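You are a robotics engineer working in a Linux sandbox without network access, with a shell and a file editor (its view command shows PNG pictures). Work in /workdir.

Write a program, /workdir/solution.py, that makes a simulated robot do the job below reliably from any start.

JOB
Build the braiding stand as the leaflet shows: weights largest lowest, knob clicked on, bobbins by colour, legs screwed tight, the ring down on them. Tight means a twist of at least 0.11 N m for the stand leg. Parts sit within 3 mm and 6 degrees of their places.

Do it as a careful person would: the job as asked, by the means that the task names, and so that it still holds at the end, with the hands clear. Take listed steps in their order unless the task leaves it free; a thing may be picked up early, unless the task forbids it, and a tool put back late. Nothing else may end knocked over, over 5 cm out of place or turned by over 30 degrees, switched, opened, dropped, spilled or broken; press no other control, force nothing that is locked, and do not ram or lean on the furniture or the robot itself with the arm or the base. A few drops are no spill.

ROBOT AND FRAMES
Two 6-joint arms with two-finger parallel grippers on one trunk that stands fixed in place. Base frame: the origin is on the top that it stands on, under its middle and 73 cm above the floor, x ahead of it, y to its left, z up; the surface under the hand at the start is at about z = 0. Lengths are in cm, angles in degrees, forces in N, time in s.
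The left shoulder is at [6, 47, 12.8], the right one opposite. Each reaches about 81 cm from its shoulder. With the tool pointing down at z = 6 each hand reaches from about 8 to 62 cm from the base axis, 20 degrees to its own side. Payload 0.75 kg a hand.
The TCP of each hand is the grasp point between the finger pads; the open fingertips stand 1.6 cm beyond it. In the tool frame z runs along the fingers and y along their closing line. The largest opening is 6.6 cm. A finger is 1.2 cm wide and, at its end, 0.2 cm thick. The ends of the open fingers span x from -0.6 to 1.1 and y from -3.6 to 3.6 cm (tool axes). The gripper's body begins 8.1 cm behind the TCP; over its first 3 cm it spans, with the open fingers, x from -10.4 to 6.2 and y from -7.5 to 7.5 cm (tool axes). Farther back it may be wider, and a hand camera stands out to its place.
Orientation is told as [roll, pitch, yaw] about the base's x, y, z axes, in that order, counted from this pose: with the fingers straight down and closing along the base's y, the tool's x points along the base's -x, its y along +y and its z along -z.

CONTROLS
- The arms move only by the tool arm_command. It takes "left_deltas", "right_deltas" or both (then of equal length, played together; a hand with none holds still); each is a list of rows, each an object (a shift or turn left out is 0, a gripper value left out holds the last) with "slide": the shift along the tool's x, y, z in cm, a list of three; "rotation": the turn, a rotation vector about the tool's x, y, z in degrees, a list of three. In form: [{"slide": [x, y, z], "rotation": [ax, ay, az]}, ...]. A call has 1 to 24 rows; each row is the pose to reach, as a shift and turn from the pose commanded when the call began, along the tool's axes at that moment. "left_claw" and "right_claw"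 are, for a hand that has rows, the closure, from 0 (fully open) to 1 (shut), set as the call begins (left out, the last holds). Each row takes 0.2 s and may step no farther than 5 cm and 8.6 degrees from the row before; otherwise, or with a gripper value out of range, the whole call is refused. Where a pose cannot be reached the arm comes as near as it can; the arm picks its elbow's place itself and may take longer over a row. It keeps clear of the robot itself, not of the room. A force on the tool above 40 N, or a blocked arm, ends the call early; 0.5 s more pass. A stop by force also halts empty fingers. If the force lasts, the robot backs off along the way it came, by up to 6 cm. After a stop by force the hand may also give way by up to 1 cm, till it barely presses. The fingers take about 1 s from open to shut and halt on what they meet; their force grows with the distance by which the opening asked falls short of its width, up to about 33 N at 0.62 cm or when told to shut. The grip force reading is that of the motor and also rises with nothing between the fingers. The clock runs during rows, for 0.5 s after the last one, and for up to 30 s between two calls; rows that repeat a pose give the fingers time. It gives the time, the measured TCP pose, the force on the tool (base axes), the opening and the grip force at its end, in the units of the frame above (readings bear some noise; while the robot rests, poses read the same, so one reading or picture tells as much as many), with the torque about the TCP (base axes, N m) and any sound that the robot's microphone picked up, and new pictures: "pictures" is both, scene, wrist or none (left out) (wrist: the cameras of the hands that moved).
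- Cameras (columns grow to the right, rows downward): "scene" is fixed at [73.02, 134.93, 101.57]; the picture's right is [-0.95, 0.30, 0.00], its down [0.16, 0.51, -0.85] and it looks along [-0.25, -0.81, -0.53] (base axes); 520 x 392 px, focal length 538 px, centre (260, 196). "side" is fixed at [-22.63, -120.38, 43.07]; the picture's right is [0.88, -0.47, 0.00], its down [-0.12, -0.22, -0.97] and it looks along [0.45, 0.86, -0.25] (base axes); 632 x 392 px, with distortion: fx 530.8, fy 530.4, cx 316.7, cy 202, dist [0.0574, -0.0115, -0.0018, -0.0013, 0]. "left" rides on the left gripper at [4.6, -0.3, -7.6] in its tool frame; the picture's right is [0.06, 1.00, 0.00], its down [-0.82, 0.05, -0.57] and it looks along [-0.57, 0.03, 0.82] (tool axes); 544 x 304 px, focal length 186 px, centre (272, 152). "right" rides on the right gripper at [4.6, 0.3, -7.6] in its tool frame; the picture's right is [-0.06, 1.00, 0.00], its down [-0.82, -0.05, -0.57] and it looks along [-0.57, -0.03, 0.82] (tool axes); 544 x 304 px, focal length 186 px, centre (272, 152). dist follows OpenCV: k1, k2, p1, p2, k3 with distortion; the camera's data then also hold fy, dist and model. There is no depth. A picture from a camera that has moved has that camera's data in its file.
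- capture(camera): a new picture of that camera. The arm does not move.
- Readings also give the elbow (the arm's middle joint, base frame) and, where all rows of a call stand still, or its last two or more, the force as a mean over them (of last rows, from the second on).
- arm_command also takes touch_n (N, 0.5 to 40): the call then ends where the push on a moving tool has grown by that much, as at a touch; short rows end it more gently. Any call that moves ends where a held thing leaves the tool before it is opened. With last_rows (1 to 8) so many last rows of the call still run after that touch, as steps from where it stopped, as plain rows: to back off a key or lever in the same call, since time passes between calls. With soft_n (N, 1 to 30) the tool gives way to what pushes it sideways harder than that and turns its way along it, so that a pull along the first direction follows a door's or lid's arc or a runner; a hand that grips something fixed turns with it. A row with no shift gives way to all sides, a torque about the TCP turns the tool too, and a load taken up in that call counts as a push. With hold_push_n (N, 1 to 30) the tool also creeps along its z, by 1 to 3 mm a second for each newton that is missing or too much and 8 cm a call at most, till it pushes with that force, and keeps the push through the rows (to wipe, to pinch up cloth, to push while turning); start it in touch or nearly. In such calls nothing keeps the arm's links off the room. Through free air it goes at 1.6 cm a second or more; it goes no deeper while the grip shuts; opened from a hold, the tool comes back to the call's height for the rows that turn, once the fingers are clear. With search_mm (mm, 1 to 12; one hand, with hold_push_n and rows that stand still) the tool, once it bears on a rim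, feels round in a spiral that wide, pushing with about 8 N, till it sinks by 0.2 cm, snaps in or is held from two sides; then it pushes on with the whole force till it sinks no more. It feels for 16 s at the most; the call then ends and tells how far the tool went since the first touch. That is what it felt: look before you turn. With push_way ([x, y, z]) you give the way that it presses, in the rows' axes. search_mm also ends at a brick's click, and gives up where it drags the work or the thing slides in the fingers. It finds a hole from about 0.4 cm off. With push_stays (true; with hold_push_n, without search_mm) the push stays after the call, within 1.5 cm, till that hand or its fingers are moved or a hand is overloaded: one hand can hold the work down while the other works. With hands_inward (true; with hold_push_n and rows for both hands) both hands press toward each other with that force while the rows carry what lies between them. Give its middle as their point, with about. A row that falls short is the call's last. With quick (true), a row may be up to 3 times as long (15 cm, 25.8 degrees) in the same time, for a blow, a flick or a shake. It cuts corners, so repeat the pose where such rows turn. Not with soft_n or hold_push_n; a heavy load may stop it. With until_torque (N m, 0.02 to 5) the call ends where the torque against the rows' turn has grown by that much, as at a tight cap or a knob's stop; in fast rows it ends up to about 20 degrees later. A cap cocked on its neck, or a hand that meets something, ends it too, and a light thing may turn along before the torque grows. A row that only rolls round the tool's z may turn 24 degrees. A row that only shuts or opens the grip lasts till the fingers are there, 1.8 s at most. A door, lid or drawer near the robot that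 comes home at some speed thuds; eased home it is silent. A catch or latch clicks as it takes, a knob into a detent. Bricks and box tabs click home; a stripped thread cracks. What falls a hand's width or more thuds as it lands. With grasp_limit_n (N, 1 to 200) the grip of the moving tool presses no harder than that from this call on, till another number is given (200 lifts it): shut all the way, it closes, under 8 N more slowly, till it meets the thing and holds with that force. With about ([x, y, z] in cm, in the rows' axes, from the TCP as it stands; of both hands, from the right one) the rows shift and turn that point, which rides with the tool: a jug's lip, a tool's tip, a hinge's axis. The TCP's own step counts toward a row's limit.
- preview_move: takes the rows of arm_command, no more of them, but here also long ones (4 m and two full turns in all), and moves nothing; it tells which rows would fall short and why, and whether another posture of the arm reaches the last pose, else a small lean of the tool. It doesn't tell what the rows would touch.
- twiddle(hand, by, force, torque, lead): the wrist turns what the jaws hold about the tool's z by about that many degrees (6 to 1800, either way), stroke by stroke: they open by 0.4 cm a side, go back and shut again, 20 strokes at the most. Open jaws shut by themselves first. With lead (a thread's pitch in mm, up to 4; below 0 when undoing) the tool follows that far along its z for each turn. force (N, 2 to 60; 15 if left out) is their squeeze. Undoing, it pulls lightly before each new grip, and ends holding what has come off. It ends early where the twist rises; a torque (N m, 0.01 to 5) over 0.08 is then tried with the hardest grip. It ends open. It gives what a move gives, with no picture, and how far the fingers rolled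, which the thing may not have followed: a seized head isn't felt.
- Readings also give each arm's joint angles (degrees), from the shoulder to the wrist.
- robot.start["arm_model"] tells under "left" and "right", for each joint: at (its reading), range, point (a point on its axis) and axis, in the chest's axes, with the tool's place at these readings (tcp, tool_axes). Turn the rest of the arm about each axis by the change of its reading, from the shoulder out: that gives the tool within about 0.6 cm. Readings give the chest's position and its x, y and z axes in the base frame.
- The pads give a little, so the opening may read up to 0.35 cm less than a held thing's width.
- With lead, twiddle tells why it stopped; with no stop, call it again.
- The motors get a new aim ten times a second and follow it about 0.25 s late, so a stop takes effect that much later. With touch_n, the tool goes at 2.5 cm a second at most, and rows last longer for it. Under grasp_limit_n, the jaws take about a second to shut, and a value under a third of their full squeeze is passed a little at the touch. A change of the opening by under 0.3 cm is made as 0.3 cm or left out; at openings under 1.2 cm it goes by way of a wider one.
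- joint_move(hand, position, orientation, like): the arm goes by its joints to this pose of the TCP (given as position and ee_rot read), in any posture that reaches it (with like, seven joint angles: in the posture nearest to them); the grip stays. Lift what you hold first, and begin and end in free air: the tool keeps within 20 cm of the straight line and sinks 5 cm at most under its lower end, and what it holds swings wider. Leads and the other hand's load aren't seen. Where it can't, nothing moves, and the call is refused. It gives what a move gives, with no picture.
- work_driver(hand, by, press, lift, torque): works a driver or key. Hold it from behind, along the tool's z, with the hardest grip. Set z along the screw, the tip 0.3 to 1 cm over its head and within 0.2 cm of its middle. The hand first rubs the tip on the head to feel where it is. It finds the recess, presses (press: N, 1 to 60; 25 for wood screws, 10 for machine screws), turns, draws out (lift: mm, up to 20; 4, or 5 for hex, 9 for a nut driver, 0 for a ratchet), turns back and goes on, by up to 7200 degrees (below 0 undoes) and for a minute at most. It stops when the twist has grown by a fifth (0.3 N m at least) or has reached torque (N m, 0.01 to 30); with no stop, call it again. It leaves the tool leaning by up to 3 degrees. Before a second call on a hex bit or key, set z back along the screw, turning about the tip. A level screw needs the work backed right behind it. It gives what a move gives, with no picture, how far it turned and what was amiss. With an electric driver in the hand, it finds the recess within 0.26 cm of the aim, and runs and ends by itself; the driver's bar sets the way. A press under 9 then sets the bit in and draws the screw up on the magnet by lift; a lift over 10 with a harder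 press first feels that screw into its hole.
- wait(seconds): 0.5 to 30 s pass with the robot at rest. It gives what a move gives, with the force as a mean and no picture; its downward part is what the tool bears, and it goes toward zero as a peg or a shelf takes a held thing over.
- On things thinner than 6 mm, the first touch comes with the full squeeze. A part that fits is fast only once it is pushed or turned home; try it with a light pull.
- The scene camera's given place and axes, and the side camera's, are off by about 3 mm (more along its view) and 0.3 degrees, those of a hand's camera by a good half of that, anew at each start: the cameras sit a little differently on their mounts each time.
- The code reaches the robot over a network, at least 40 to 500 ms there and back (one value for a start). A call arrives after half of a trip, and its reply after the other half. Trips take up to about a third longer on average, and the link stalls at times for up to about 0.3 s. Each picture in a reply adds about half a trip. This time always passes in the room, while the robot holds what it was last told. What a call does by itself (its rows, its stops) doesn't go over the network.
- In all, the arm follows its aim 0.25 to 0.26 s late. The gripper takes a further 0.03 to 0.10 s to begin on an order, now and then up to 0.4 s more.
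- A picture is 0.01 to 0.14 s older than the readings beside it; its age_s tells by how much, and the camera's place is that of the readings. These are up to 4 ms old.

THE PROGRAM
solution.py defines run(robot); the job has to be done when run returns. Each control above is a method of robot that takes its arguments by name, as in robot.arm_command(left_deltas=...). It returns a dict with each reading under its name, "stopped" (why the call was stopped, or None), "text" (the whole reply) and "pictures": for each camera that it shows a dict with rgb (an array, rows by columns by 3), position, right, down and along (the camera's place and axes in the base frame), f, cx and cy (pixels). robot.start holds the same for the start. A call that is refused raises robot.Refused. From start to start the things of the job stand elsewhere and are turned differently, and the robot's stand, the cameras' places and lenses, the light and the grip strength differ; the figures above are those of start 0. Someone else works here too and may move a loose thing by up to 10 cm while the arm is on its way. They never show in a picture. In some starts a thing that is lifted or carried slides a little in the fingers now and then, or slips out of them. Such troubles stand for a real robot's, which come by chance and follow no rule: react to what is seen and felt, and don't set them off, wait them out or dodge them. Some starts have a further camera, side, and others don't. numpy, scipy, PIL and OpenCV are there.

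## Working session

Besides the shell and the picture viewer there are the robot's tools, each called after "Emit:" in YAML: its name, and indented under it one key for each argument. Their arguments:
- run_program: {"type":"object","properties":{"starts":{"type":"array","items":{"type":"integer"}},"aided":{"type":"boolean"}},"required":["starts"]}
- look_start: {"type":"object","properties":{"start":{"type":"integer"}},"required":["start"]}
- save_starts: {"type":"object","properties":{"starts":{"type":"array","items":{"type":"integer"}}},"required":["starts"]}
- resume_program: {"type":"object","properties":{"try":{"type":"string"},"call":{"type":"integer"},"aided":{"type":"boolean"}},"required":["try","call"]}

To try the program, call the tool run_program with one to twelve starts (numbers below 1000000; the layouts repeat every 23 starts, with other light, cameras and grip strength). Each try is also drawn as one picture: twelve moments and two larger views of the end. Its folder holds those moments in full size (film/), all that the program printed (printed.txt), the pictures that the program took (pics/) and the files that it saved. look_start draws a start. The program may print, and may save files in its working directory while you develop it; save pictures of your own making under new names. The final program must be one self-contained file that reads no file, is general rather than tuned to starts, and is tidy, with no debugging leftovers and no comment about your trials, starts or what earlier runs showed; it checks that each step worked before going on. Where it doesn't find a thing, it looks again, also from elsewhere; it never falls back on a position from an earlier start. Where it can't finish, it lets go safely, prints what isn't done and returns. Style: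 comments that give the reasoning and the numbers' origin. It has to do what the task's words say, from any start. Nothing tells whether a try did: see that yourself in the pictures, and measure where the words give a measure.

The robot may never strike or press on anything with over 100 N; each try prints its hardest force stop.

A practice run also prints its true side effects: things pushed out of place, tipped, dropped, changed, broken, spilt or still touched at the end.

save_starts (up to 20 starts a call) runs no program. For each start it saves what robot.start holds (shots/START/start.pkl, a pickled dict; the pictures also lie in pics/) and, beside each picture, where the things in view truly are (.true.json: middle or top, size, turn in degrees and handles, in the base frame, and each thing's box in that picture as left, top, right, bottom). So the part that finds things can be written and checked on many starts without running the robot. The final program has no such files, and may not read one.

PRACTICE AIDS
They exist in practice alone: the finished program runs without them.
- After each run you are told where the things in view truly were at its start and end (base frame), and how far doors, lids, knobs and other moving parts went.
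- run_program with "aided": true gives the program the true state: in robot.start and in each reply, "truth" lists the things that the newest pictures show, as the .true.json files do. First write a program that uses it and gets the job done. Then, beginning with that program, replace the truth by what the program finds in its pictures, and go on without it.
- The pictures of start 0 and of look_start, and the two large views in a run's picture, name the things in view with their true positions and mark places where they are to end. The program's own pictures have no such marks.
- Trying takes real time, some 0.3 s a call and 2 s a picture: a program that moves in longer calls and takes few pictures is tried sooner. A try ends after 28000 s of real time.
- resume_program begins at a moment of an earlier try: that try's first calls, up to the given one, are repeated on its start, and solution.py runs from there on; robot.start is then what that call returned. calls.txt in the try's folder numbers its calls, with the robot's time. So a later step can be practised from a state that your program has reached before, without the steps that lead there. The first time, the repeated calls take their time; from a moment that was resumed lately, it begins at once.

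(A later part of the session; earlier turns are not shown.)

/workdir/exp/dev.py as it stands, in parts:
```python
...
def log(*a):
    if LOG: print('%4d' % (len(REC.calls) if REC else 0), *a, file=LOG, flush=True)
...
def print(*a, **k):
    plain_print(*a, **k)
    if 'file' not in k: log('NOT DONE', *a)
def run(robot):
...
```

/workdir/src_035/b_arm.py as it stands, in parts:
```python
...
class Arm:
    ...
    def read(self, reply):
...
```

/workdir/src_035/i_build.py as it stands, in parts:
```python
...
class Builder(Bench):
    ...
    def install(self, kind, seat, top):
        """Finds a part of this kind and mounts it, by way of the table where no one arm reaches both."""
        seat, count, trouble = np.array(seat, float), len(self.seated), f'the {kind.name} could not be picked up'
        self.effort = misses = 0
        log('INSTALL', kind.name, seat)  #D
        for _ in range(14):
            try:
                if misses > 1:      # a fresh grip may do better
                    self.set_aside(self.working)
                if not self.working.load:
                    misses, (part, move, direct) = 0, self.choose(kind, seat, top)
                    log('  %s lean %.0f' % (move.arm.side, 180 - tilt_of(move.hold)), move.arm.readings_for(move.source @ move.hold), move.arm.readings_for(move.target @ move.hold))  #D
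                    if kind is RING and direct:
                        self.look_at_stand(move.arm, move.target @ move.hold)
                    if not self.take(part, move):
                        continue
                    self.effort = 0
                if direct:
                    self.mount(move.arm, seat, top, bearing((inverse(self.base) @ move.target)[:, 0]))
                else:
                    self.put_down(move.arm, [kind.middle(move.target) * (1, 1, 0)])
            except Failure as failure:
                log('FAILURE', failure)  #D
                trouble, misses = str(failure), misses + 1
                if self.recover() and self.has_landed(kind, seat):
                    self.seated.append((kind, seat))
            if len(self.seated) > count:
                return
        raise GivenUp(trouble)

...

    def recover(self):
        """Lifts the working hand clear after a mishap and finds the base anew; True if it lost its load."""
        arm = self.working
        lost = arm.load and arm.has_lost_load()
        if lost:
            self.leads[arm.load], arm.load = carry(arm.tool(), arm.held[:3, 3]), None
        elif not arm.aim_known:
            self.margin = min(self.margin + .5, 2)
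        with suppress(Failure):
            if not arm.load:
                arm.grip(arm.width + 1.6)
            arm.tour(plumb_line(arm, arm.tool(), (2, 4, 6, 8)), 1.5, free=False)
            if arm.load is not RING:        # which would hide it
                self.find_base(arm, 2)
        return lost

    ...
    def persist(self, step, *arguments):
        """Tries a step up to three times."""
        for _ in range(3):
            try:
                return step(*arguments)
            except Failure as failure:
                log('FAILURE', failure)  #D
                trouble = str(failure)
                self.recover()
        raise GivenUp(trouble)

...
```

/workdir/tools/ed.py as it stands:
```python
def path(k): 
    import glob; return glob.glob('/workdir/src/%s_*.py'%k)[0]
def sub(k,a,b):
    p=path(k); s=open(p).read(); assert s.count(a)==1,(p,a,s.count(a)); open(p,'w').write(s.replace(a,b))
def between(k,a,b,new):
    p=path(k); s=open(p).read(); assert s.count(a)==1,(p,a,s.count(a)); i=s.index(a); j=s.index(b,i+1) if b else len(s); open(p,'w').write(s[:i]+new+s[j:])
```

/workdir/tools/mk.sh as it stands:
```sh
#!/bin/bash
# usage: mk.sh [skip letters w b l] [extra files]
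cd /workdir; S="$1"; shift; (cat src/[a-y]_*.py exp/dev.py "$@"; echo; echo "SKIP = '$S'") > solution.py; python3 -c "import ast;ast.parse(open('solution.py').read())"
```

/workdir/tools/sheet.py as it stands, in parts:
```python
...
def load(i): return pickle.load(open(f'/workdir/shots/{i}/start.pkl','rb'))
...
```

View /workdir/runs/035_start134/film.png

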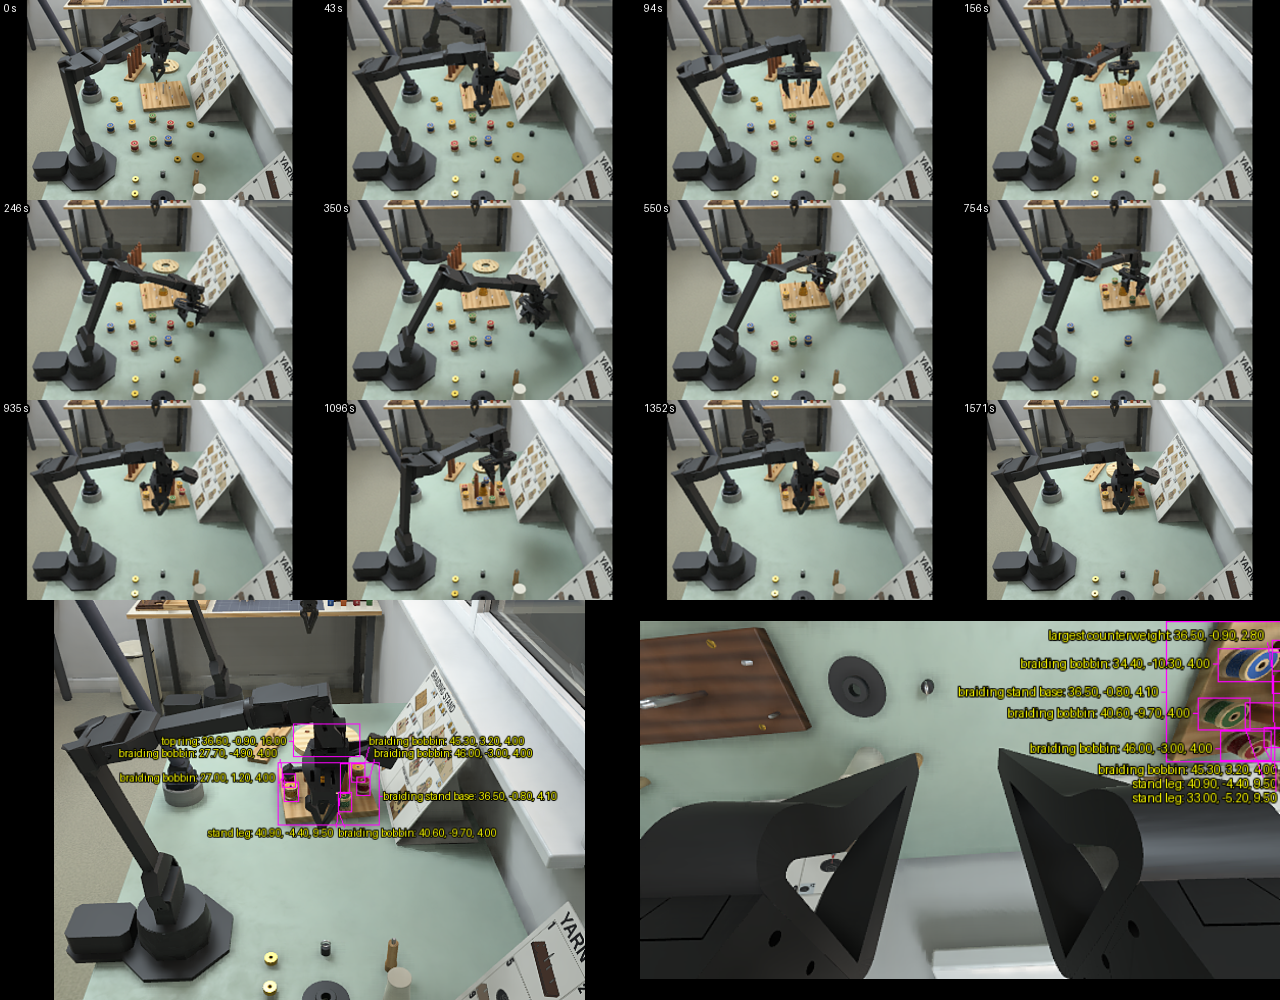

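```bash
cd /workdir && cat > tools/last.py <<'EOF'
import sys,glob,cv2,numpy as np
# contact sheet: for each run dir, the picture k before the last one
k=int(sys.argv[2]) if len(sys.argv)>2 else 1
ims=[]
for d in sorted(glob.glob('/workdir/runs/%s*'%sys.argv[1])):
    f=sorted(glob.glob(d+'/pics/*.png'),key=lambda p:int(p.split('/')[-1].split('_')[0]))
    im=cv2.imread(f[-k]); im=cv2.resize(im,(544,304)); cv2.putText(im,d.split('start')[-1]+' '+f[-k].split('/')[-1],(4,296),0,.5,(0,255,255),1); ims.append(im)
while len(ims)%3: ims.append(ims[0]*0)
cv2.imwrite('/workdir/view/a.png',np.vstack([np.hstack(ims[i:i+3]) for i in range(0,len(ims),3)]))
EOF
ls runs/035_start134/pics | tail -8; python3 tools/last.py 035_ 5
```

```text
837_left.json
837_left.png
847_left.json
847_left.png
849_left.json
849_left.png
865_left.json
865_left.png
```

View /workdir/view/a.png

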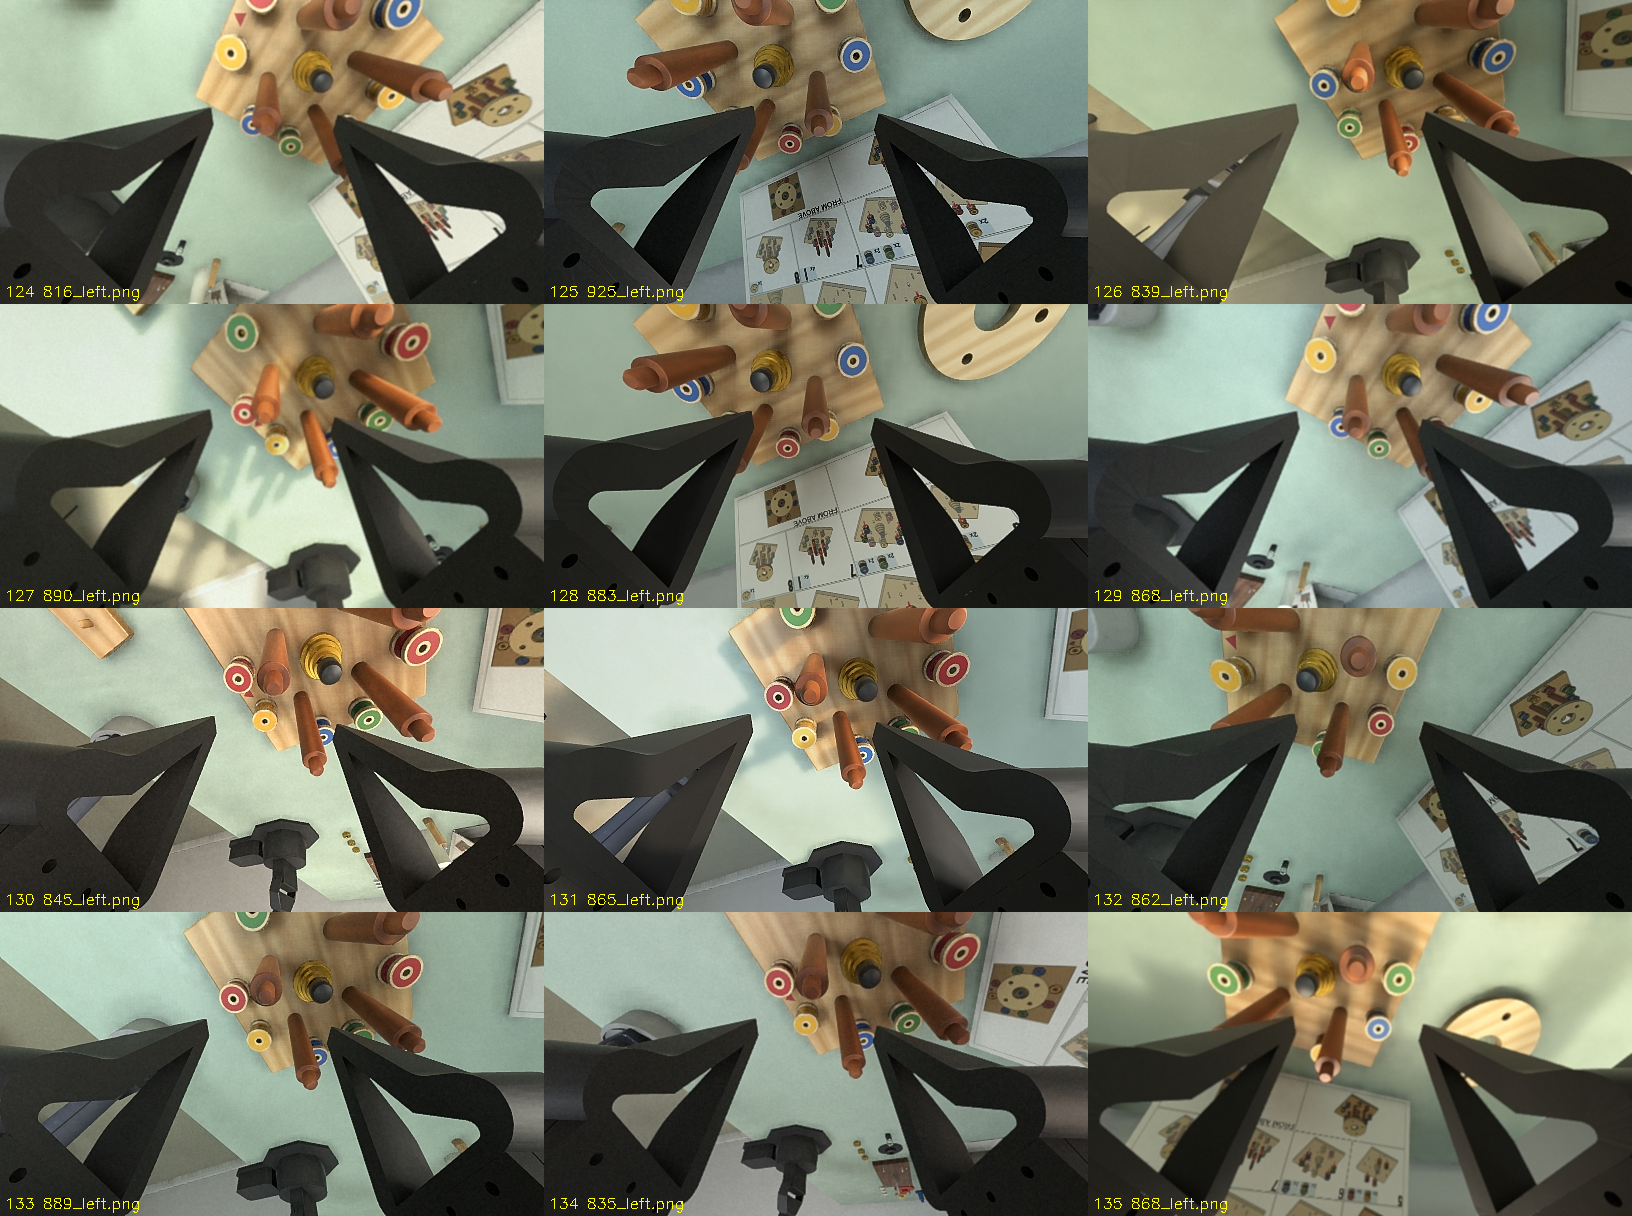

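```bash
cd /workdir && cat > /tmp/e2.py <<'EOF'
exec(open('/workdir/tools/ed.py').read())
sub('i', """                log('FAILURE', failure)  #D
                trouble, misses = str(failure), misses + 1
                if self.recover() and""", """                trouble, misses = str(failure), misses + 1
                if self.recover(trouble) and""")
sub('i', """                log('FAILURE', failure)  #D
                trouble = str(failure)
                self.recover()""", """                trouble = str(failure)
                self.recover(trouble)""")
sub('i', """    def recover(self):
        \"\"\"Lifts the working hand clear after a mishap and finds the base anew; True if it lost its load.\"\"\"
""", """    def recover(self, trouble):
        \"\"\"Lifts the working hand clear after a mishap and finds the base anew; True if it lost its load.\"\"\"
        print('Mishap:', trouble)
""")
s=open('exp/dev.py').read()
s=s.replace("if 'file' not in k: log('NOT DONE', *a)","if 'file' not in k: log('FAILURE' if a[0] == 'Mishap:' else 'NOT DONE', *a[1:])")
open('exp/dev.py','w').write(s)
EOF
python3 /tmp/e2.py; cat exp/drop2.py; ls exp; cat tools/st.py; cat tools/ev.py; cat tools/env.py
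```

```text
# ---- development: deliberate drops on the way, to practise the recovery
plain_take, plain_install, plain_build = Builder.take, Builder.install, Builder.build
def noted_install(self, kind, seat, top):
    self.dropping = self.rng.random() < (.25 if kind in WEIGHTS else .6 if kind is KNOB else 0 if kind is RING else .35)
    self.goal = (seat, top)
    return plain_install(self, kind, seat, top)
def dropping_take(self, part, move):
    if not plain_take(self, part, move): return False
    if not self.dropping: return True
    self.dropping = False; arm, rng, kind = move.arm, self.rng, part.kind
    r = rng.random(); frac = 0 if r < .25 else 1 if r > .85 else rng.uniform(.3, .85)
    seat, top = self.goal
    goal = raised(move.target, top + 2 - seat[2]) @ move.hold
    stops = [arm.q] + find_route(arm, goal, self.obstacles(), 0)
    fine = np.vstack([np.linspace(a, b, 30) for a, b in zip(stops, stops[1:])])
    xy = np.array([arm.chain(q)[0][:2, 3] for q in fine]); s = np.r_[0, np.cumsum(norm(np.diff(xy, axis=0), axis=1))]
    at = lambda d: fine[min(len(fine) - 1, np.searchsorted(s, d))]
    if frac: arm.tour([at(s[-1] * frac * t) for t in (.1, .3, .5, .7, 1)])
    if frac == 1:
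        self.look_at_load(arm); arm.straight(self.tool_for(arm, raised(move.target, top + .5 - seat[2])))
    aims = [arm.aim] * 4 if frac == 1 else [at(s[-1] * frac + 2.5 * k) + arm.middle for k in (1, 2, 3, 3)] if frac else [q + arm.middle for q in plumb_line(arm, arm.tool(), (.5, 1, 1.5, 1.5))]
    with suppress(Failure): arm.send(aims, **{arm.side + '_claw': max(0, 1 - (kind.width + .7) / OPEN)})
    log('DROP', kind.name, '%.2f' % frac, arm.tool()[:3, 3])
    arm.reply['stopped'] = 'the held thing left the tool'
    raise Failure('dropped on purpose')
def seeded_build(self):
    global KIT
    self.rng = np.random.default_rng(int(abs(self.left.q[0] * 100 + self.right.q[0] * 1000)))
    if 'w' in SKIP: KIT = KIT[5:]; self.click_knob = lambda: None
    if 'b' in SKIP: KIT = [k for k in KIT if k not in BOBBINS.values()]
    plain_build(self)
Builder.take, Builder.install, Builder.build = dropping_take, noted_install, seeded_build
body.py
cal.pkl
dev.py
drop2.py
drops.py
e1.py
e2.py
e3.py
e4.py
e5.py
e6.py
kin.py
lib0.py
vis0.py
x0.py
x1.py
x2.py
x3.py
x4.py
x5.py
x6.py
y1.py
import sys,re,glob,numpy as np
# per run: one line with calls per step, pecks, failures
for d in sorted(sum([glob.glob('/workdir/runs/%s*'%a) for a in sys.argv[1:]],[])):
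    L=open(d+'/log.txt').read().split('\n'); out=[]; cur=None
    for l in L:
        w=l.split()
        if len(w)<2 or not w[0].isdigit(): continue
        if w[1] in('INSTALL','TIGHTEN','DONE','NOT'):
            if cur: out.append('%s%d%s'%(cur[0],int(w[0])-cur[1],cur[2]))
            cur=[(w[2][:3] if w[1]=='INSTALL' else 'T'),int(w[0]),''] if w[1] in('INSTALL','TIGHTEN') else None
        elif cur:
            if w[1]=='peck' and 'False' in l: cur[2]+='x'
            if w[1]=='FAILURE': cur[2]+='F'
            if w[1]=='world': cur[2]+='S'
            if w[1] in('left','right'): cur[2]+=w[1][0].upper()
    print(d.split('/')[-1],' '.join(out),'|',' '.join(x[5:] for x in L[-3:] if 'DONE' in x or 'real' in x))
    for l in L:
        if 'FAILURE' in l or 'crack' in l or 'thud' in l or 'Error' in l or ('** stopped' in l and 'torque grew' not in l and 'snap' not in l): print('    ',l[:150])
import sys,glob
# the events of a run, without the routine lines: RUN_startN [from [to]]
d=glob.glob('/workdir/runs/'+sys.argv[1])[0]; lo=int(sys.argv[2]) if len(sys.argv)>2 else 0; hi=int(sys.argv[3]) if len(sys.argv)>3 else 99999
for l in open(d+'/log.txt'):
    w=l.split()
    if len(w)<2 or not w[0].isdigit() or not lo<=int(w[0])<=hi: continue
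    if w[1] in('sink','poise','route','base','board','world','load','press','seat','triangle','stroke','Traceback') or (w[1]=='stance' and float(w[2])<9) or (w[1]=='peck' and 'True' in l) or 'snap' in l or 'torque grew' in l: continue
    print(' '.join(w)[:int(sys.argv[4]) if len(sys.argv)>4 else 110])
import sys,glob,time; sys.path[:0]=['/workdir/tools']
from sheet import *
_last=last; tile=grid
for f in sorted(glob.glob('/workdir/src/[a-y]_*.py')): exec(compile(open(f).read(),f,'exec'))
def log(*a): pass
def shot(*a,**k): pass
def show_world(*a): pass
np.set_printoptions(precision=2,suppress=True,linewidth=200)
def draw(v,frame,pieces,s=2,o=None,col=(0,0,255)):
    o=up(v.rgb,s) if o is None else o
    for p in pieces:
        c=carry(frame,in_front(frame,p.corners))
        if len(c)<3: continue
        h=cv2.convexHull(v.pixels(c).astype(np.float32))
        cv2.polylines(o,[(((h+.5)*s-.5).clip(-3e4,3e4)*16).astype(np.int32)],True,col,1,cv2.LINE_AA,4)
    return o
class Stub:
    def __init__(s,start): s.start=start
def views_of(d):
    """(index, picture, last readings) of every capture in a recorded run"""
    r=rec(d); arms={k:Arm(Stub(r['start']),k) for k in ('left','right')}; out=[]
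    for i,(n,kw,rp) in enumerate(r['calls']):
        if n=='capture' and kw['camera'] in arms:
            a=arms[kw['camera']]; p=dict(pic(rp)); p['rgb']=cv2.imdecode(p['rgb'],1)
            a.q=a.refined(a.q,camera_pose(p)@inverse(a.mount)); v=View(p,a); v.i=i; v.truth=rp.get('truth'); out.append(v)
        elif 'left_position' in rp:
            for a in arms.values(): a.read(rp)
    return r,arms,out
def survey(d):
    r,arms,vs=views_of(d); C=Calibration([arms['left'],arms['right']]); tags={i:t for t,i in r['tags'] if t!='state'}
    C.state[:]=r['tags'][-1][1]
    for v in vs: v.tag=tags.get(v.i,'cal')
    return r,C,vs

KINDS={k.name:k for k in WEIGHTS+[KNOB,LEG,RING]+list(BOBBINS.values())}
def shots_of(d):
    """views of a full run that have a recorded state: (view, calibration at that time, seated)"""
    r=rec(d); arms={k:Arm(Stub(r['start']),k) for k in ('left','right')}; C=Calibration([arms['left'],arms['right']]); tags={int(f.split('/')[-1][1:5]):f.split('_')[-1][:-4] for f in glob.glob(d+'/s[0-9]*.jpg')}
    for i,(n,kw,rp) in enumerate(r['calls']):
        if n=='capture' and i+1 in r['states']:
            st=r['states'][i+1]; C.state[:]=st['state']; C.spread=st['spread'].copy(); a=arms[kw['camera']]; p=dict(pic(rp)); p['rgb']=cv2.imdecode(p['rgb'],1)
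            a.load=KINDS.get(st['load']); a.held=st['held']
            a.q=a.refined(a.q,camera_pose(p)@inverse(a.mount)); v=View(p,a); v.i=i+1; v.tag=tags.get(i+1); yield v,C,[(KINDS[k],x) for k,x in st['seated']]
        elif 'left_position' in rp:
            for a in arms.values(): a.read(rp)
```

```bash
cd /workdir && sed -e 's/self.dropping = self.rng.random() < .*/self.dropping = self.rng.random() < (.8 if kind is RING else .3)/' -e 's/r = rng.random(); frac = .*/r = rng.random(); frac = 0 if r < .2 else rng.uniform(.05, .6)/' exp/drop2.py > exp/drop3.py && tools/mk.sh 'wb' exp/drop3.py; sed -i "s/if w\[1\]=='peck' and 'False' in l/if w[1]=='missed'/" tools/st.py; sed -i "s/(w\[1\]=='peck' and 'True' in l)/w[1]=='peck'/" tools/ev.py
```

```text
(no output)
```

Emit:
run_program:
  starts: [0,1,2,3,5,6,8,9,10,11]
  aided: true

```text
start 0: the program ran to its end; ended at 1015 s after 523 calls; force stops 0; side effects: none; picture: runs/036_start0/film.png
truly, at the start (base frame, cm): braiding stand base middle [36.2, -2.0, 4.1], turned -83.0 degrees; largest counterweight middle [44.3, -38.5, 0.6], turned -36.0 degrees; large counterweight middle [53.6, -28.7, 0.6], turned -22.0 degrees; small counterweight middle [25.0, -34.1, 0.6], turned -127.0 degrees; smallest counterweight middle [31.5, -47.4, 0.6], turned 113.0 degrees; braiding bobbin middle [42.1, -19.8, 1.8], turned -119.0 degrees; braiding bobbin middle [23.2, -46.2, 1.8], turned -7.0 degrees; braiding bobbin middle [11.7, -11.2, 1.8], turned 109.0 degrees; braiding bobbin middle [35.5, -34.9, 1.8], turned -150.0 degrees; braiding bobbin middle [25.9, -40.5, 1.8], turned 104.0 degrees; braiding bobbin middle [13.2, -22.5, 1.8], turned -109.0 degrees; braiding bobbin middle [23.3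, -25.1, 1.8], turned 32.0 degrees; braiding bobbin middle [34.1, -19.7, 1.8], turned -63.0 degrees; top ring middle [39.9, 26.7, 0.8], turned -68.0 degrees; weight knob middle [47.3, -27.9, 1.1], turned -88.0 degrees; stand leg middle [19.1, 31.9, 8.7], turned -105.0 degrees
truly, at the end (base frame, cm): braiding stand base middle [35.4, -2.5, 4.1], turned -84.0 degrees; largest counterweight middle [44.3, -38.5, 0.6], turned -36.0 degrees; large counterweight middle [53.6, -28.7, 0.6], turned -22.0 degrees; small counterweight middle [25.0, -34.1, 0.6], turned -127.0 degrees; smallest counterweight middle [31.5, -47.4, 0.6], turned 113.0 degrees; braiding bobbin middle [42.1, -19.8, 1.8], turned -119.0 degrees; braiding bobbin middle [23.2, -46.2, 1.8], turned -7.0 degrees; braiding bobbin middle [11.7, -11.2, 1.8], turned 109.0 degrees; braiding bobbin middle [35.5, -34.9, 1.8], turned -150.0 degrees; braiding bobbin middle [25.9, -40.5, 1.8], turned 104.0 degrees; braiding bobbin middle [13.2, -22.5, 1.8], turned -109.0 degrees; braiding bobbin middle [23.3, -25.1, 1.8], turned 32.0 degrees; braiding bobbin middle [34.1, -19.7, 1.8], turned -63.0 degrees; top ring middle [35.5, -2.6, 16.0], turned -174.0 degrees; weight knob middle [47.3, -27.9, 1.1], turned -88.0 degrees; stand leg middle [39.8, -6.1, 9.5], turned -108.0 degrees
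Mishap: dropped on purpose
Mishap: dropped on purpose

start 1: the program ran to its end; ended at 1557 s after 726 calls; force stops 0; side effects: none; picture: runs/036_start1/film.png
truly, at the start (base frame, cm): braiding stand base middle [32.8, -0.6, 4.1], turned -93.0 degrees; largest counterweight middle [44.3, -42.6, 0.6], turned -160.0 degrees; large counterweight middle [13.1, -27.7, 0.6], turned 28.0 degrees; small counterweight middle [38.6, -19.0, 0.6], turned 79.0 degrees; smallest counterweight middle [47.3, -31.1, 0.6], turned 140.0 degrees; braiding bobbin middle [41.9, -26.9, 1.8], turned -81.0 degrees; braiding bobbin middle [25.3, -43.6, 1.8], turned 114.0 degrees; braiding bobbin middle [25.7, -18.6, 1.8], turned -17.0 degrees; braiding bobbin middle [34.3, -31.7, 1.8], turned -115.0 degrees; braiding bobbin middle [32.3, -38.0, 1.8], turned 38.0 degrees; braiding bobbin middle [16.1, -21.1, 1.8], turned -99.0 degrees; braiding bobbin middle [27.2, -26.5, 1.8], turned -75.0 degrees; braiding bobbin middle [31.8, -20.1, 1.8], turned 72.0 degrees; top ring middle [37.0, 28.4, 0.8], turned -105.0 degrees; weight knob middle [59.1, -32.8, 1.1], turned 48.0 degrees; stand leg middle [20.6, 35.6, 8.7], turned -100.0 degrees
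truly, at the end (base frame, cm): braiding stand base middle [31.8, -0.9, 4.1], turned -95.0 degrees; largest counterweight middle [44.3, -42.6, 0.6], turned -160.0 degrees; large counterweight middle [13.1, -27.7, 0.6], turned 28.0 degrees; small counterweight middle [38.6, -19.0, 0.6], turned 79.0 degrees; smallest counterweight middle [47.3, -31.1, 0.6], turned 140.0 degrees; braiding bobbin middle [41.9, -26.9, 1.8], turned -81.0 degrees; braiding bobbin middle [25.3, -43.6, 1.8], turned 114.0 degrees; braiding bobbin middle [25.7, -18.6, 1.8], turned -17.0 degrees; braiding bobbin middle [34.3, -31.7, 1.8], turned -115.0 degrees; braiding bobbin middle [32.3, -38.0, 1.8], turned 38.0 degrees; braiding bobbin middle [16.1, -21.1, 1.8], turned -99.0 degrees; braiding bobbin middle [27.2, -26.5, 1.8], turned -75.0 degrees; braiding bobbin middle [31.8, -20.1, 1.8], turned 72.0 degrees; top ring middle [31.9, -0.9, 16.0], turned -95.0 degrees; weight knob middle [59.1, -32.8, 1.1], turned 48.0 degrees; stand leg middle [35.5, -5.2, 9.5], turned -116.0 degrees
Mishap: dropped on purpose
Mishap: dropped on purpose
Mishap: dropped on purpose

start 2: the program ran to its end; ended at 1013 s after 547 calls; force stops 0; side effects: none; picture: runs/036_start2/film.png
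truly, at the start (base frame, cm): braiding stand base middle [35.1, -2.4, 4.1], turned 92.0 degrees; largest counterweight middle [5.1, -30.7, 0.6], turned -91.0 degrees; large counterweight middle [51.9, -34.9, 0.6], turned 3.0 degrees; small counterweight middle [15.4, -25.4, 0.6], turned 128.0 degrees; smallest counterweight middle [12.2, -13.6, 0.6], turned -14.0 degrees; braiding bobbin middle [30.5, -25.5, 1.8], turned -58.0 degrees; braiding bobbin middle [25.4, -43.0, 1.8], turned 108.0 degrees; braiding bobbin middle [18.7, -17.0, 1.8], turned -61.0 degrees; braiding bobbin middle [42.1, -33.0, 1.8], turned -110.0 degrees; braiding bobbin middle [36.7, -41.9, 1.8], turned -129.0 degrees; braiding bobbin middle [36.5, -31.7, 1.8], turned 5.0 degrees; braiding bobbin middle [24.3, -35.0, 1.8], turned -55.0 degrees; braiding bobbin middle [31.2, -18.8, 1.8], turned -81.0 degrees; top ring middle [39.7, 24.7, 0.8], turned -92.0 degrees; weight knob middle [43.4, -27.7, 1.1], turned -95.0 degrees; stand leg middle [23.4, 30.7, 8.7], turned -115.0 degrees
truly, at the end (base frame, cm): braiding stand base middle [34.1, -3.2, 4.1], turned 89.0 degrees; largest counterweight middle [5.1, -30.7, 0.6], turned -91.0 degrees; large counterweight middle [51.9, -34.9, 0.6], turned 3.0 degrees; small counterweight middle [15.4, -25.4, 0.6], turned 128.0 degrees; smallest counterweight middle [12.2, -13.6, 0.6], turned -14.0 degrees; braiding bobbin middle [30.5, -25.5, 1.8], turned -58.0 degrees; braiding bobbin middle [25.4, -43.0, 1.8], turned 108.0 degrees; braiding bobbin middle [18.7, -17.0, 1.8], turned -61.0 degrees; braiding bobbin middle [42.1, -33.0, 1.8], turned -110.0 degrees; braiding bobbin middle [36.7, -41.9, 1.8], turned -129.0 degrees; braiding bobbin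 middle [36.5, -31.7, 1.8], turned 5.0 degrees; braiding bobbin middle [24.3, -35.0, 1.8], turned -55.0 degrees; braiding bobbin middle [31.2, -18.8, 1.8], turned -81.0 degrees; top ring middle [34.1, -3.2, 16.0], turned 179.0 degrees; weight knob middle [43.4, -27.7, 1.1], turned -95.0 degrees; stand leg middle [30.0, -7.1, 9.5], turned -144.0 degrees
Mishap: dropped on purpose
Mishap: dropped on purpose

start 3: the program ran to its end; ended at 1628 s after 733 calls; force stops 0; side effects: none; picture: runs/036_start3/film.png
truly, at the start (base frame, cm): braiding stand base middle [30.7, -0.1, 4.1], turned -92.0 degrees; largest counterweight middle [53.1, -26.5, 0.6], turned 79.0 degrees; large counterweight middle [40.8, -18.6, 0.6], turned -25.0 degrees; small counterweight middle [24.0, -47.4, 0.6], turned -61.0 degrees; smallest counterweight middle [54.5, -44.7, 0.6], turned -135.0 degrees; braiding bobbin middle [28.6, -24.5, 1.8], turned 42.0 degrees; braiding bobbin middle [11.2, -28.7, 1.8], turned 137.0 degrees; braiding bobbin middle [12.3, -17.8, 1.8], turned 100.0 degrees; braiding bobbin middle [29.7, -33.2, 1.8], turned -112.0 degrees; braiding bobbin middle [36.7, -44.1, 1.8], turned -70.0 degrees; braiding bobbin middle [20.9, -17.0, 1.8], turned 34.0 degrees; braiding bobbin middle [19.8, -24.1, 1.8], turned 137.0 degrees; braiding bobbin middle [31.1, -16.6, 1.8], turned 35.0 degrees; top ring middle [40.8, 25.9, 0.8], turned -70.0 degrees; weight knob middle [34.9, -30.2, 1.1], turned -19.0 degrees; stand leg middle [24.1, 34.9, 8.7], turned -109.0 degrees
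truly, at the end (base frame, cm): braiding stand base middle [29.9, -1.2, 4.1], turned -94.0 degrees; largest counterweight middle [53.1, -26.5, 0.6], turned 79.0 degrees; large counterweight middle [40.8, -18.6, 0.6], turned -25.0 degrees; small counterweight middle [24.0, -47.4, 0.6], turned -61.0 degrees; smallest counterweight middle [54.5, -44.7, 0.6], turned -135.0 degrees; braiding bobbin middle [28.6, -24.5, 1.8], turned 42.0 degrees; braiding bobbin middle [11.2, -28.7, 1.8], turned 137.0 degrees; braiding bobbin middle [12.3, -17.8, 1.8], turned 100.0 degrees; braiding bobbin middle [29.7, -33.2, 1.8], turned -112.0 degrees; braiding bobbin middle [36.7, -44.1, 1.8], turned -70.0 degrees; braiding bobbin middle [20.8, -17.2, 1.8], turned 35.0 degrees; braiding bobbin middle [19.8, -24.1, 1.8], turned 137.0 degrees; braiding bobbin middle [31.1, -16.6, 1.8], turned 35.0 degrees; top ring middle [40.8, 25.9, 0.8], turned -70.0 degrees; weight knob middle [34.9, -30.2, 1.1], turned -19.0 degrees; stand leg middle [18.3, -13.7, 1.1], turned -106.0 degrees
Mishap: dropped on purpose
Mishap: dropped on purpose
Not done: the leg was not found within reach
Not mounted: leg, ring

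start 5: the program ran to its end; ended at 920 s after 504 calls; force stops 0; side effects: none; picture: runs/036_start5/film.png
truly, at the start (base frame, cm): braiding stand base middle [20.4, 8.6, 4.1], turned -3.0 degrees; largest counterweight middle [8.8, -16.9, 0.6], turned -161.0 degrees; large counterweight middle [40.7, 6.6, 0.6], turned -98.0 degrees; small counterweight middle [11.1, -30.9, 0.6], turned -91.0 degrees; smallest counterweight middle [62.9, -17.0, 0.6], turned 141.0 degrees; braiding bobbin middle [39.4, -7.4, 1.8], turned -91.0 degrees; braiding bobbin middle [34.2, -25.9, 1.8], turned 74.0 degrees; braiding bobbin middle [26.1, -11.6, 1.8], turned -111.0 degrees; braiding bobbin middle [46.7, -17.1, 1.8], turned -78.0 degrees; braiding bobbin middle [41.5, -25.0, 1.8], turned 179.0 degrees; braiding bobbin middle [19.3, -9.9, 1.8], turned -149.0 degrees; braiding bobbin middle [32.0, -15.3, 1.8], turned 160.0 degrees; braiding bobbin middle [33.1, -7.6, 1.8], turned -98.0 degrees; top ring middle [36.0, 32.9, 0.8], turned -82.0 degrees; weight knob middle [41.9, -16.8, 1.1], turned -86.0 degrees; stand leg middle [21.2, 41.8, 8.7], turned -94.0 degrees
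truly, at the end (base frame, cm): braiding stand base middle [20.1, 9.2, 4.1], turned -2.0 degrees; largest counterweight middle [8.8, -16.9, 0.6], turned -161.0 degrees; large counterweight middle [40.7, 6.6, 0.6], turned -98.0 degrees; small counterweight middle [11.1, -30.9, 0.6], turned -91.0 degrees; smallest counterweight middle [62.9, -17.0, 0.6], turned 141.0 degrees; braiding bobbin middle [39.4, -7.4, 1.8], turned -91.0 degrees; braiding bobbin middle [34.2, -25.9, 1.8], turned 74.0 degrees; braiding bobbin middle [26.1, -11.6, 1.8], turned -111.0 degrees; braiding bobbin middle [46.7, -17.1, 1.8], turned -78.0 degrees; braiding bobbin middle [41.5, -25.0, 1.8], turned 179.0 degrees; braiding bobbin middle [19.3, -9.9, 1.8], turned -149.0 degrees; braiding bobbin middle [32.0, -15.3, 1.8], turned 160.0 degrees; braiding bobbin middle [33.1, -7.6, 1.8], turned -98.0 degrees; top ring middle [20.1, 9.1, 16.0], turned -92.0 degrees; weight knob middle [41.9, -16.8, 1.1], turned -86.0 degrees; stand leg middle [16.2, 13.3, 9.5], turned -170.0 degrees
Mishap: dropped on purpose

start 6: the program ran to its end; ended at 1201 s after 631 calls; force stops 0; side effects: none; picture: runs/036_start6/film.png
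truly, at the start (base frame, cm): braiding stand base middle [34.0, -1.0, 4.1], turned -90.0 degrees; largest counterweight middle [40.3, -45.5, 0.6], turned 36.0 degrees; large counterweight middle [39.6, -20.9, 0.6], turned -101.0 degrees; small counterweight middle [8.1, -7.7, 0.6], turned -25.0 degrees; smallest counterweight middle [40.1, -28.5, 0.6], turned 21.0 degrees; braiding bobbin middle [28.4, -26.4, 1.8], turned 11.0 degrees; braiding bobbin middle [15.0, -31.9, 1.8], turned 100.0 degrees; braiding bobbin middle [15.7, -8.5, 1.8], turned 86.0 degrees; braiding bobbin middle [38.7, -38.3, 1.8], turned 98.0 degrees; braiding bobbin middle [24.7, -42.5, 1.8], turned 60.0 degrees; braiding bobbin middle [19.7, -17.6, 1.8], turned 4.0 degrees; braiding bobbin middle [22.3, -30.0, 1.8], turned 67.0 degrees; braiding bobbin middle [26.4, -17.6, 1.8], turned 149.0 degrees; top ring middle [40.5, 24.4, 0.8], turned -75.0 degrees; weight knob middle [52.3, -33.6, 1.1], turned 116.0 degrees; stand leg middle [20.7, 37.6, 8.7], turned -74.0 degrees
truly, at the end (base frame, cm): braiding stand base middle [32.5, -1.2, 4.1], turned -94.0 degrees; largest counterweight middle [40.3, -45.5, 0.6], turned 36.0 degrees; large counterweight middle [39.6, -20.9, 0.6], turned -101.0 degrees; small counterweight middle [8.1, -7.7, 0.6], turned -25.0 degrees; smallest counterweight middle [40.1, -28.5, 0.6], turned 21.0 degrees; braiding bobbin middle [28.4, -26.4, 1.8], turned 11.0 degrees; braiding bobbin middle [15.0, -31.9, 1.8], turned 100.0 degrees; braiding bobbin middle [15.7, -8.5, 1.8], turned 86.0 degrees; braiding bobbin middle [38.7, -38.3, 1.8], turned 98.0 degrees; braiding bobbin middle [24.7, -42.5, 1.8], turned 60.0 degrees; braiding bobbin middle [19.7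, -17.6, 1.8], turned 4.0 degrees; braiding bobbin middle [22.3, -30.0, 1.8], turned 67.0 degrees; braiding bobbin middle [26.4, -17.6, 1.8], turned 149.0 degrees; top ring middle [45.0, 16.7, 2.0], turned -146.0 degrees; weight knob middle [52.3, -33.6, 1.1], turned 116.0 degrees; stand leg middle [36.2, -5.5, 9.5], turned -93.0 degrees
Mishap: dropped on purpose
Mishap: dropped on purpose
Not done: the ring was not found within reach
Not mounted: ring

start 8: the program ran to its end; ended at 1214 s after 580 calls; force stops 0; side effects: none; picture: runs/036_start8/film.png
truly, at the start (base frame, cm): braiding stand base middle [25.3, -1.6, 4.1], turned -6.0 degrees; largest counterweight middle [49.5, -26.5, 0.6], turned -89.0 degrees; large counterweight middle [18.9, -33.8, 0.6], turned -27.0 degrees; small counterweight middle [39.5, -30.5, 0.6], turned -82.0 degrees; smallest counterweight middle [40.9, -16.6, 0.6], turned -179.0 degrees; braiding bobbin middle [31.5, -24.7, 1.8], turned -97.0 degrees; braiding bobbin middle [28.0, -37.9, 1.8], turned 49.0 degrees; braiding bobbin middle [25.7, -18.5, 1.8], turned -84.0 degrees; braiding bobbin middle [41.8, -23.7, 1.8], turned -8.0 degrees; braiding bobbin middle [42.9, -43.3, 1.8], turned 28.0 degrees; braiding bobbin middle [15.2, -19.8, 1.8], turned 79.0 degrees; braiding bobbin middle [29.5, -30.7, 1.8], turned -98.0 degrees; braiding bobbin middle [34.4, -18.7, 1.8], turned -98.0 degrees; top ring middle [41.8, 22.9, 0.8], turned -175.0 degrees; weight knob middle [56.9, -29.8, 1.1], turned 84.0 degrees; stand leg middle [27.4, 32.4, 8.7], turned -125.0 degrees
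truly, at the end (base frame, cm): braiding stand base middle [24.8, -2.1, 4.1], turned -5.0 degrees; largest counterweight middle [49.5, -26.5, 0.6], turned -89.0 degrees; large counterweight middle [18.9, -33.8, 0.6], turned -27.0 degrees; small counterweight middle [39.5, -30.5, 0.6], turned -82.0 degrees; smallest counterweight middle [40.9, -16.6, 0.6], turned -179.0 degrees; braiding bobbin middle [31.5, -24.7, 1.8], turned -97.0 degrees; braiding bobbin middle [28.0, -37.9, 1.8], turned 49.0 degrees; braiding bobbin middle [25.7, -18.5, 1.8], turned -84.0 degrees; braiding bobbin middle [41.8, -23.7, 1.8], turned -8.0 degrees; braiding bobbin middle [42.9, -43.3, 1.8], turned 28.0 degrees; braiding bobbin middle [15.2, -19.8, 1.8], turned 79.0 degrees; braiding bobbin middle [29.5, -30.7, 1.8], turned -98.0 degrees; braiding bobbin middle [34.4, -18.7, 1.8], turned -98.0 degrees; top ring middle [39.6, 6.8, 2.5], turned -170.0 degrees; weight knob middle [56.9, -29.8, 1.1], turned 84.0 degrees; stand leg middle [28.4, -6.5, 9.5], turned -116.0 degrees
Mishap: dropped on purpose
Not done: the ring was not found within reach
Not mounted: ring

start 9: the program ran to its end; ended at 1328 s after 666 calls; force stops 0; side effects: none; picture: runs/036_start9/film.png
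truly, at the start (base frame, cm): braiding stand base middle [29.0, 4.0, 4.1], turned -90.0 degrees; largest counterweight middle [49.4, -27.3, 0.6], turned -169.0 degrees; large counterweight middle [42.2, -15.1, 0.6], turned -98.0 degrees; small counterweight middle [34.7, -28.3, 0.6], turned -112.0 degrees; smallest counterweight middle [32.0, -36.9, 0.6], turned -114.0 degrees; braiding bobbin middle [24.1, -19.4, 1.8], turned 66.0 degrees; braiding bobbin middle [10.2, -35.0, 1.8], turned -27.0 degrees; braiding bobbin middle [15.2, -11.3, 1.8], turned 55.0 degrees; braiding bobbin middle [26.1, -28.6, 1.8], turned -77.0 degrees; braiding bobbin middle [12.4, -26.3, 1.8], turned -150.0 degrees; braiding bobbin middle [8.1, -9.2, 1.8], turned 106.0 degrees; braiding bobbin middle [9.0, -18.2, 1.8], turned -74.0 degrees; braiding bobbin middle [34.5, -13.6, 1.8], turned 36.0 degrees; top ring middle [36.4, 31.7, 0.8], turned -76.0 degrees; weight knob middle [25.6, -13.1, 1.1], turned 171.0 degrees; stand leg middle [16.3, 37.1, 8.7], turned -103.0 degrees
truly, at the end (base frame, cm): braiding stand base middle [28.8, 4.6, 4.1], turned -90.0 degrees; largest counterweight middle [49.4, -27.3, 0.6], turned -169.0 degrees; large counterweight middle [42.2, -15.1, 0.6], turned -98.0 degrees; small counterweight middle [34.7, -28.3, 0.6], turned -112.0 degrees; smallest counterweight middle [32.0, -36.9, 0.6], turned -114.0 degrees; braiding bobbin middle [24.1, -19.4, 1.8], turned 66.0 degrees; braiding bobbin middle [10.2, -35.0, 1.8], turned -27.0 degrees; braiding bobbin middle [15.2, -11.3, 1.8], turned 55.0 degrees; braiding bobbin middle [26.1, -28.6, 1.8], turned -77.0 degrees; braiding bobbin middle [12.4, -26.3, 1.8], turned -150.0 degrees; braiding bobbin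 middle [8.1, -9.2, 1.8], turned 106.0 degrees; braiding bobbin middle [9.0, -18.2, 1.8], turned -74.0 degrees; braiding bobbin middle [34.5, -13.6, 1.8], turned 36.0 degrees; top ring middle [35.4, 18.2, 2.6], turned -85.0 degrees; weight knob middle [25.6, -13.1, 1.1], turned 171.0 degrees; stand leg middle [24.8, 8.6, 9.5], turned -135.0 degrees
Mishap: dropped on purpose
Mishap: dropped on purpose
Not done: the ring was not found within reach
Not mounted: ring

start 10: the program ran to its end; ended at 388 s after 171 calls; force stops 0; side effects: none; picture: runs/036_start10/film.png
truly, at the start (base frame, cm): braiding stand base middle [35.7, 10.2, 4.1], turned -92.0 degrees; largest counterweight middle [41.5, -20.0, 0.6], turned -153.0 degrees; large counterweight middle [15.4, 6.2, 0.6], turned 108.0 degrees; small counterweight middle [9.9, -17.8, 0.6], turned -87.0 degrees; smallest counterweight middle [41.5, -12.2, 0.6], turned 47.0 degrees; braiding bobbin middle [33.1, -19.0, 1.8], turned 52.0 degrees; braiding bobbin middle [18.5, -32.8, 1.8], turned -23.0 degrees; braiding bobbin middle [14.6, -9.2, 1.8], turned 119.0 degrees; braiding bobbin middle [38.8, -29.7, 1.8], turned 89.0 degrees; braiding bobbin middle [46.1, -38.7, 1.8], turned -125.0 degrees; braiding bobbin middle [25.7, -20.0, 1.8], turned -75.0 degrees; braiding bobbin middle [18.5, -22.8, 1.8], turned 178.0 degrees; braiding bobbin middle [23.6, -7.7, 1.8], turned 13.0 degrees; top ring middle [37.4, 35.0, 0.8], turned -76.0 degrees; weight knob middle [49.4, -16.6, 1.1], turned -125.0 degrees; stand leg middle [9.4, 32.4, 8.7], turned -69.0 degrees
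truly, at the end (base frame, cm): braiding stand base middle [35.7, 10.2, 4.1], turned -92.0 degrees; largest counterweight middle [41.5, -20.0, 0.6], turned -153.0 degrees; large counterweight middle [15.4, 6.2, 0.6], turned 108.0 degrees; small counterweight middle [9.9, -17.8, 0.6], turned -87.0 degrees; smallest counterweight middle [41.5, -12.2, 0.6], turned 47.0 degrees; braiding bobbin middle [33.1, -19.0, 1.8], turned 52.0 degrees; braiding bobbin middle [18.5, -32.8, 1.8], turned -23.0 degrees; braiding bobbin middle [14.6, -9.2, 1.8], turned 119.0 degrees; braiding bobbin middle [38.8, -29.7, 1.8], turned 89.0 degrees; braiding bobbin middle [46.1, -38.7, 1.8], turned -125.0 degrees; braiding bobbin middle [25.7, -20.0, 1.8], turned -75.0 degrees; braiding bobbin middle [18.5, -22.8, 1.8], turned 178.0 degrees; braiding bobbin middle [23.6, -7.7, 1.8], turned 13.0 degrees; top ring middle [37.4, 35.0, 0.8], turned -76.0 degrees; weight knob middle [49.4, -16.6, 1.1], turned -125.0 degrees; stand leg middle [9.4, 32.4, 8.7], turned -69.0 degrees
Mishap: dropped on purpose
Mishap: the leg is not between the fingers
Mishap: the leg is not between the fingers
Mishap: the leg is not between the fingers
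Not done: the leg is not between the fingers
Not mounted: leg, leg, leg, ring

start 11: the program ran to its end; ended at 1157 s after 620 calls; force stops 0; side effects: none; picture: runs/036_start11/film.png
truly, at the start (base frame, cm): braiding stand base middle [33.2, -0.1, 4.1], turned -3.0 degrees; largest counterweight middle [40.2, -45.9, 0.6], turned 83.0 degrees; large counterweight middle [38.6, -30.3, 0.6], turned 19.0 degrees; small counterweight middle [20.2, -17.7, 0.6], turned -89.0 degrees; smallest counterweight middle [42.8, -20.1, 0.6], turned -76.0 degrees; braiding bobbin middle [27.1, -29.3, 1.8], turned -100.0 degrees; braiding bobbin middle [20.1, -42.1, 1.8], turned -52.0 degrees; braiding bobbin middle [26.0, -19.1, 1.8], turned -142.0 degrees; braiding bobbin middle [32.5, -32.5, 1.8], turned -87.0 degrees; braiding bobbin middle [26.8, -35.7, 1.8], turned -154.0 degrees; braiding bobbin middle [8.3, -22.9, 1.8], turned -45.0 degrees; braiding bobbin middle [21.3, -25.4, 1.8], turned 87.0 degrees; braiding bobbin middle [32.6, -20.6, 1.8], turned -55.0 degrees; top ring middle [41.0, 24.0, 0.8], turned -70.0 degrees; weight knob middle [50.7, -30.3, 1.1], turned -151.0 degrees; stand leg middle [21.0, 36.0, 8.7], turned -74.0 degrees
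truly, at the end (base frame, cm): braiding stand base middle [32.9, 0.0, 4.1], turned -4.0 degrees; largest counterweight middle [40.2, -45.9, 0.6], turned 83.0 degrees; large counterweight middle [38.6, -30.3, 0.6], turned 19.0 degrees; small counterweight middle [20.2, -17.7, 0.6], turned -89.0 degrees; smallest counterweight middle [42.8, -20.1, 0.6], turned -76.0 degrees; braiding bobbin middle [27.1, -29.3, 1.8], turned -100.0 degrees; braiding bobbin middle [20.1, -42.1, 1.8], turned -52.0 degrees; braiding bobbin middle [26.0, -19.1, 1.8], turned -142.0 degrees; braiding bobbin middle [32.5, -32.5, 1.8], turned -87.0 degrees; braiding bobbin middle [26.8, -35.7, 1.8], turned -154.0 degrees; braiding bobbin middle [8.3, -22.9, 1.8], turned -45.0 degrees; braiding bobbin middle [21.3, -25.4, 1.8], turned 87.0 degrees; braiding bobbin middle [32.6, -20.6, 1.8], turned -55.0 degrees; top ring middle [45.3, 11.3, 2.5], turned -156.0 degrees; weight knob middle [50.7, -30.3, 1.1], turned -151.0 degrees; stand leg middle [36.6, -4.2, 9.5], turned -106.0 degrees
Mishap: dropped on purpose
Mishap: dropped on purpose
Not done: the ring was not found within reach
Not mounted: ring
```

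```bash
cd /workdir && for s in 0 1 2 3 5 6 8 9 10 11; do echo "$s: $(grep DROP runs/036_start$s/log.txt | tr -s ' ' | tr '\n' ';')"; done; python3 tools/ev.py 036_start10 | tail -22; python3 - <<'EOF'
import cv2,glob,numpy as np
ims=[]
for s in (6,8,9,11,3,10):
    f=sorted(glob.glob('/workdir/runs/036_start%d/film/*.png'%s))[-1]; im=cv2.imread(f); print(im.shape)
    ims.append(cv2.resize(im,(640,480)))
cv2.imwrite('/workdir/view/a.png',np.vstack([np.hstack(ims[:3]),np.hstack(ims[3:])]))
EOF
```

```text
0:  240 DROP leg 0.27 [26.83 9.41 21.06]; 445 DROP ring 0.17 [37.53 9.66 21.49];
1:  154 DROP leg 0.56 [29.12 3.12 20.64]; 266 DROP leg 0.00 [17.46 19.87 16.77]; 510 DROP leg 0.00 [22.91 20.12 7.26];
2:  77 DROP leg 0.17 [32.81 19.81 20.52]; 468 DROP ring 0.00 [36.06 20.55 6.61];
3:  76 DROP leg 0.28 [34.38 17.76 21.05]; 384 DROP leg 0.44 [29.5 5.64 18.51];
5:  432 DROP ring 0.24 [35.79 18.09 20.63];
6:  154 DROP leg 0.00 [22.49 32.42 16.98]; 434 DROP ring 0.26 [39.57 9.7 21.13];
8:  399 DROP ring 0.44 [39.79 10.13 22.66];
9:  178 DROP leg 0.19 [18.29 10.33 19.03]; 479 DROP ring 0.48 [28.53 7.63 22.23];
10:  76 DROP leg 0.19 [20.41 15.9 28.77];
11:  318 DROP leg 0.12 [27.72 11.3 17.48]; 432 DROP ring 0.41 [34.52 6.91 22.14];
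64 INSTALL leg [4. 4. 2.2]
64 move 0.4 relay 0.4 [11.5 27. 1.4] 0
64 left lean 8 [-74.5 -31.6 140.8 -0.01 62.54 2.85] [-50.86 30.53 65.24 0.53 76.11 -0.99]
67 close leg 0.80 114 [11.51 27.11 1.44] 0
73 grip 2.06 [-0.53 0. 0.14 0. -2.33 -0. ]
76 ** stopped: None heard: thud
76 DROP leg 0.19 [20.41 15.9 28.77]
76 FAILURE dropped on purpose
102 move 0.3 relay 0.3 [16. 20.5 0. ] 0
102 left lean 8 [-70.26 -14.32 130.15 1.79 56.13 -8.78] [-50.77 30.39 65.53 0.54 75.98 -1.01]
104 close leg 0.53 74 [16.46 20.33 0.18] 0
111 grip 2.06 [-0.39 0. -0.42 0. -1.98 -0. ]
128 TIGHTEN left [ -50.66 37.33 55.42 0.07 87.12 -147.7 ]
136 FAILURE the leg is not between the fingers
142 TIGHTEN left [ -50.62 37.49 55.17 0.04 87.21 -147.7 ]
151 FAILURE the leg is not between the fingers
157 TIGHTEN left [ -50.63 37.24 55.65 0.02 86.95 -147.69]
164 FAILURE the leg is not between the fingers
170 NOT DONE the leg is not between the fingers
170 NOT DONE leg, leg, leg, ring
171 DONE
171 real 224 cpu 54
(400, 640, 3)
(400, 640, 3)
(400, 640, 3)
(400, 640, 3)
(400, 640, 3)
(400, 640, 3)
```

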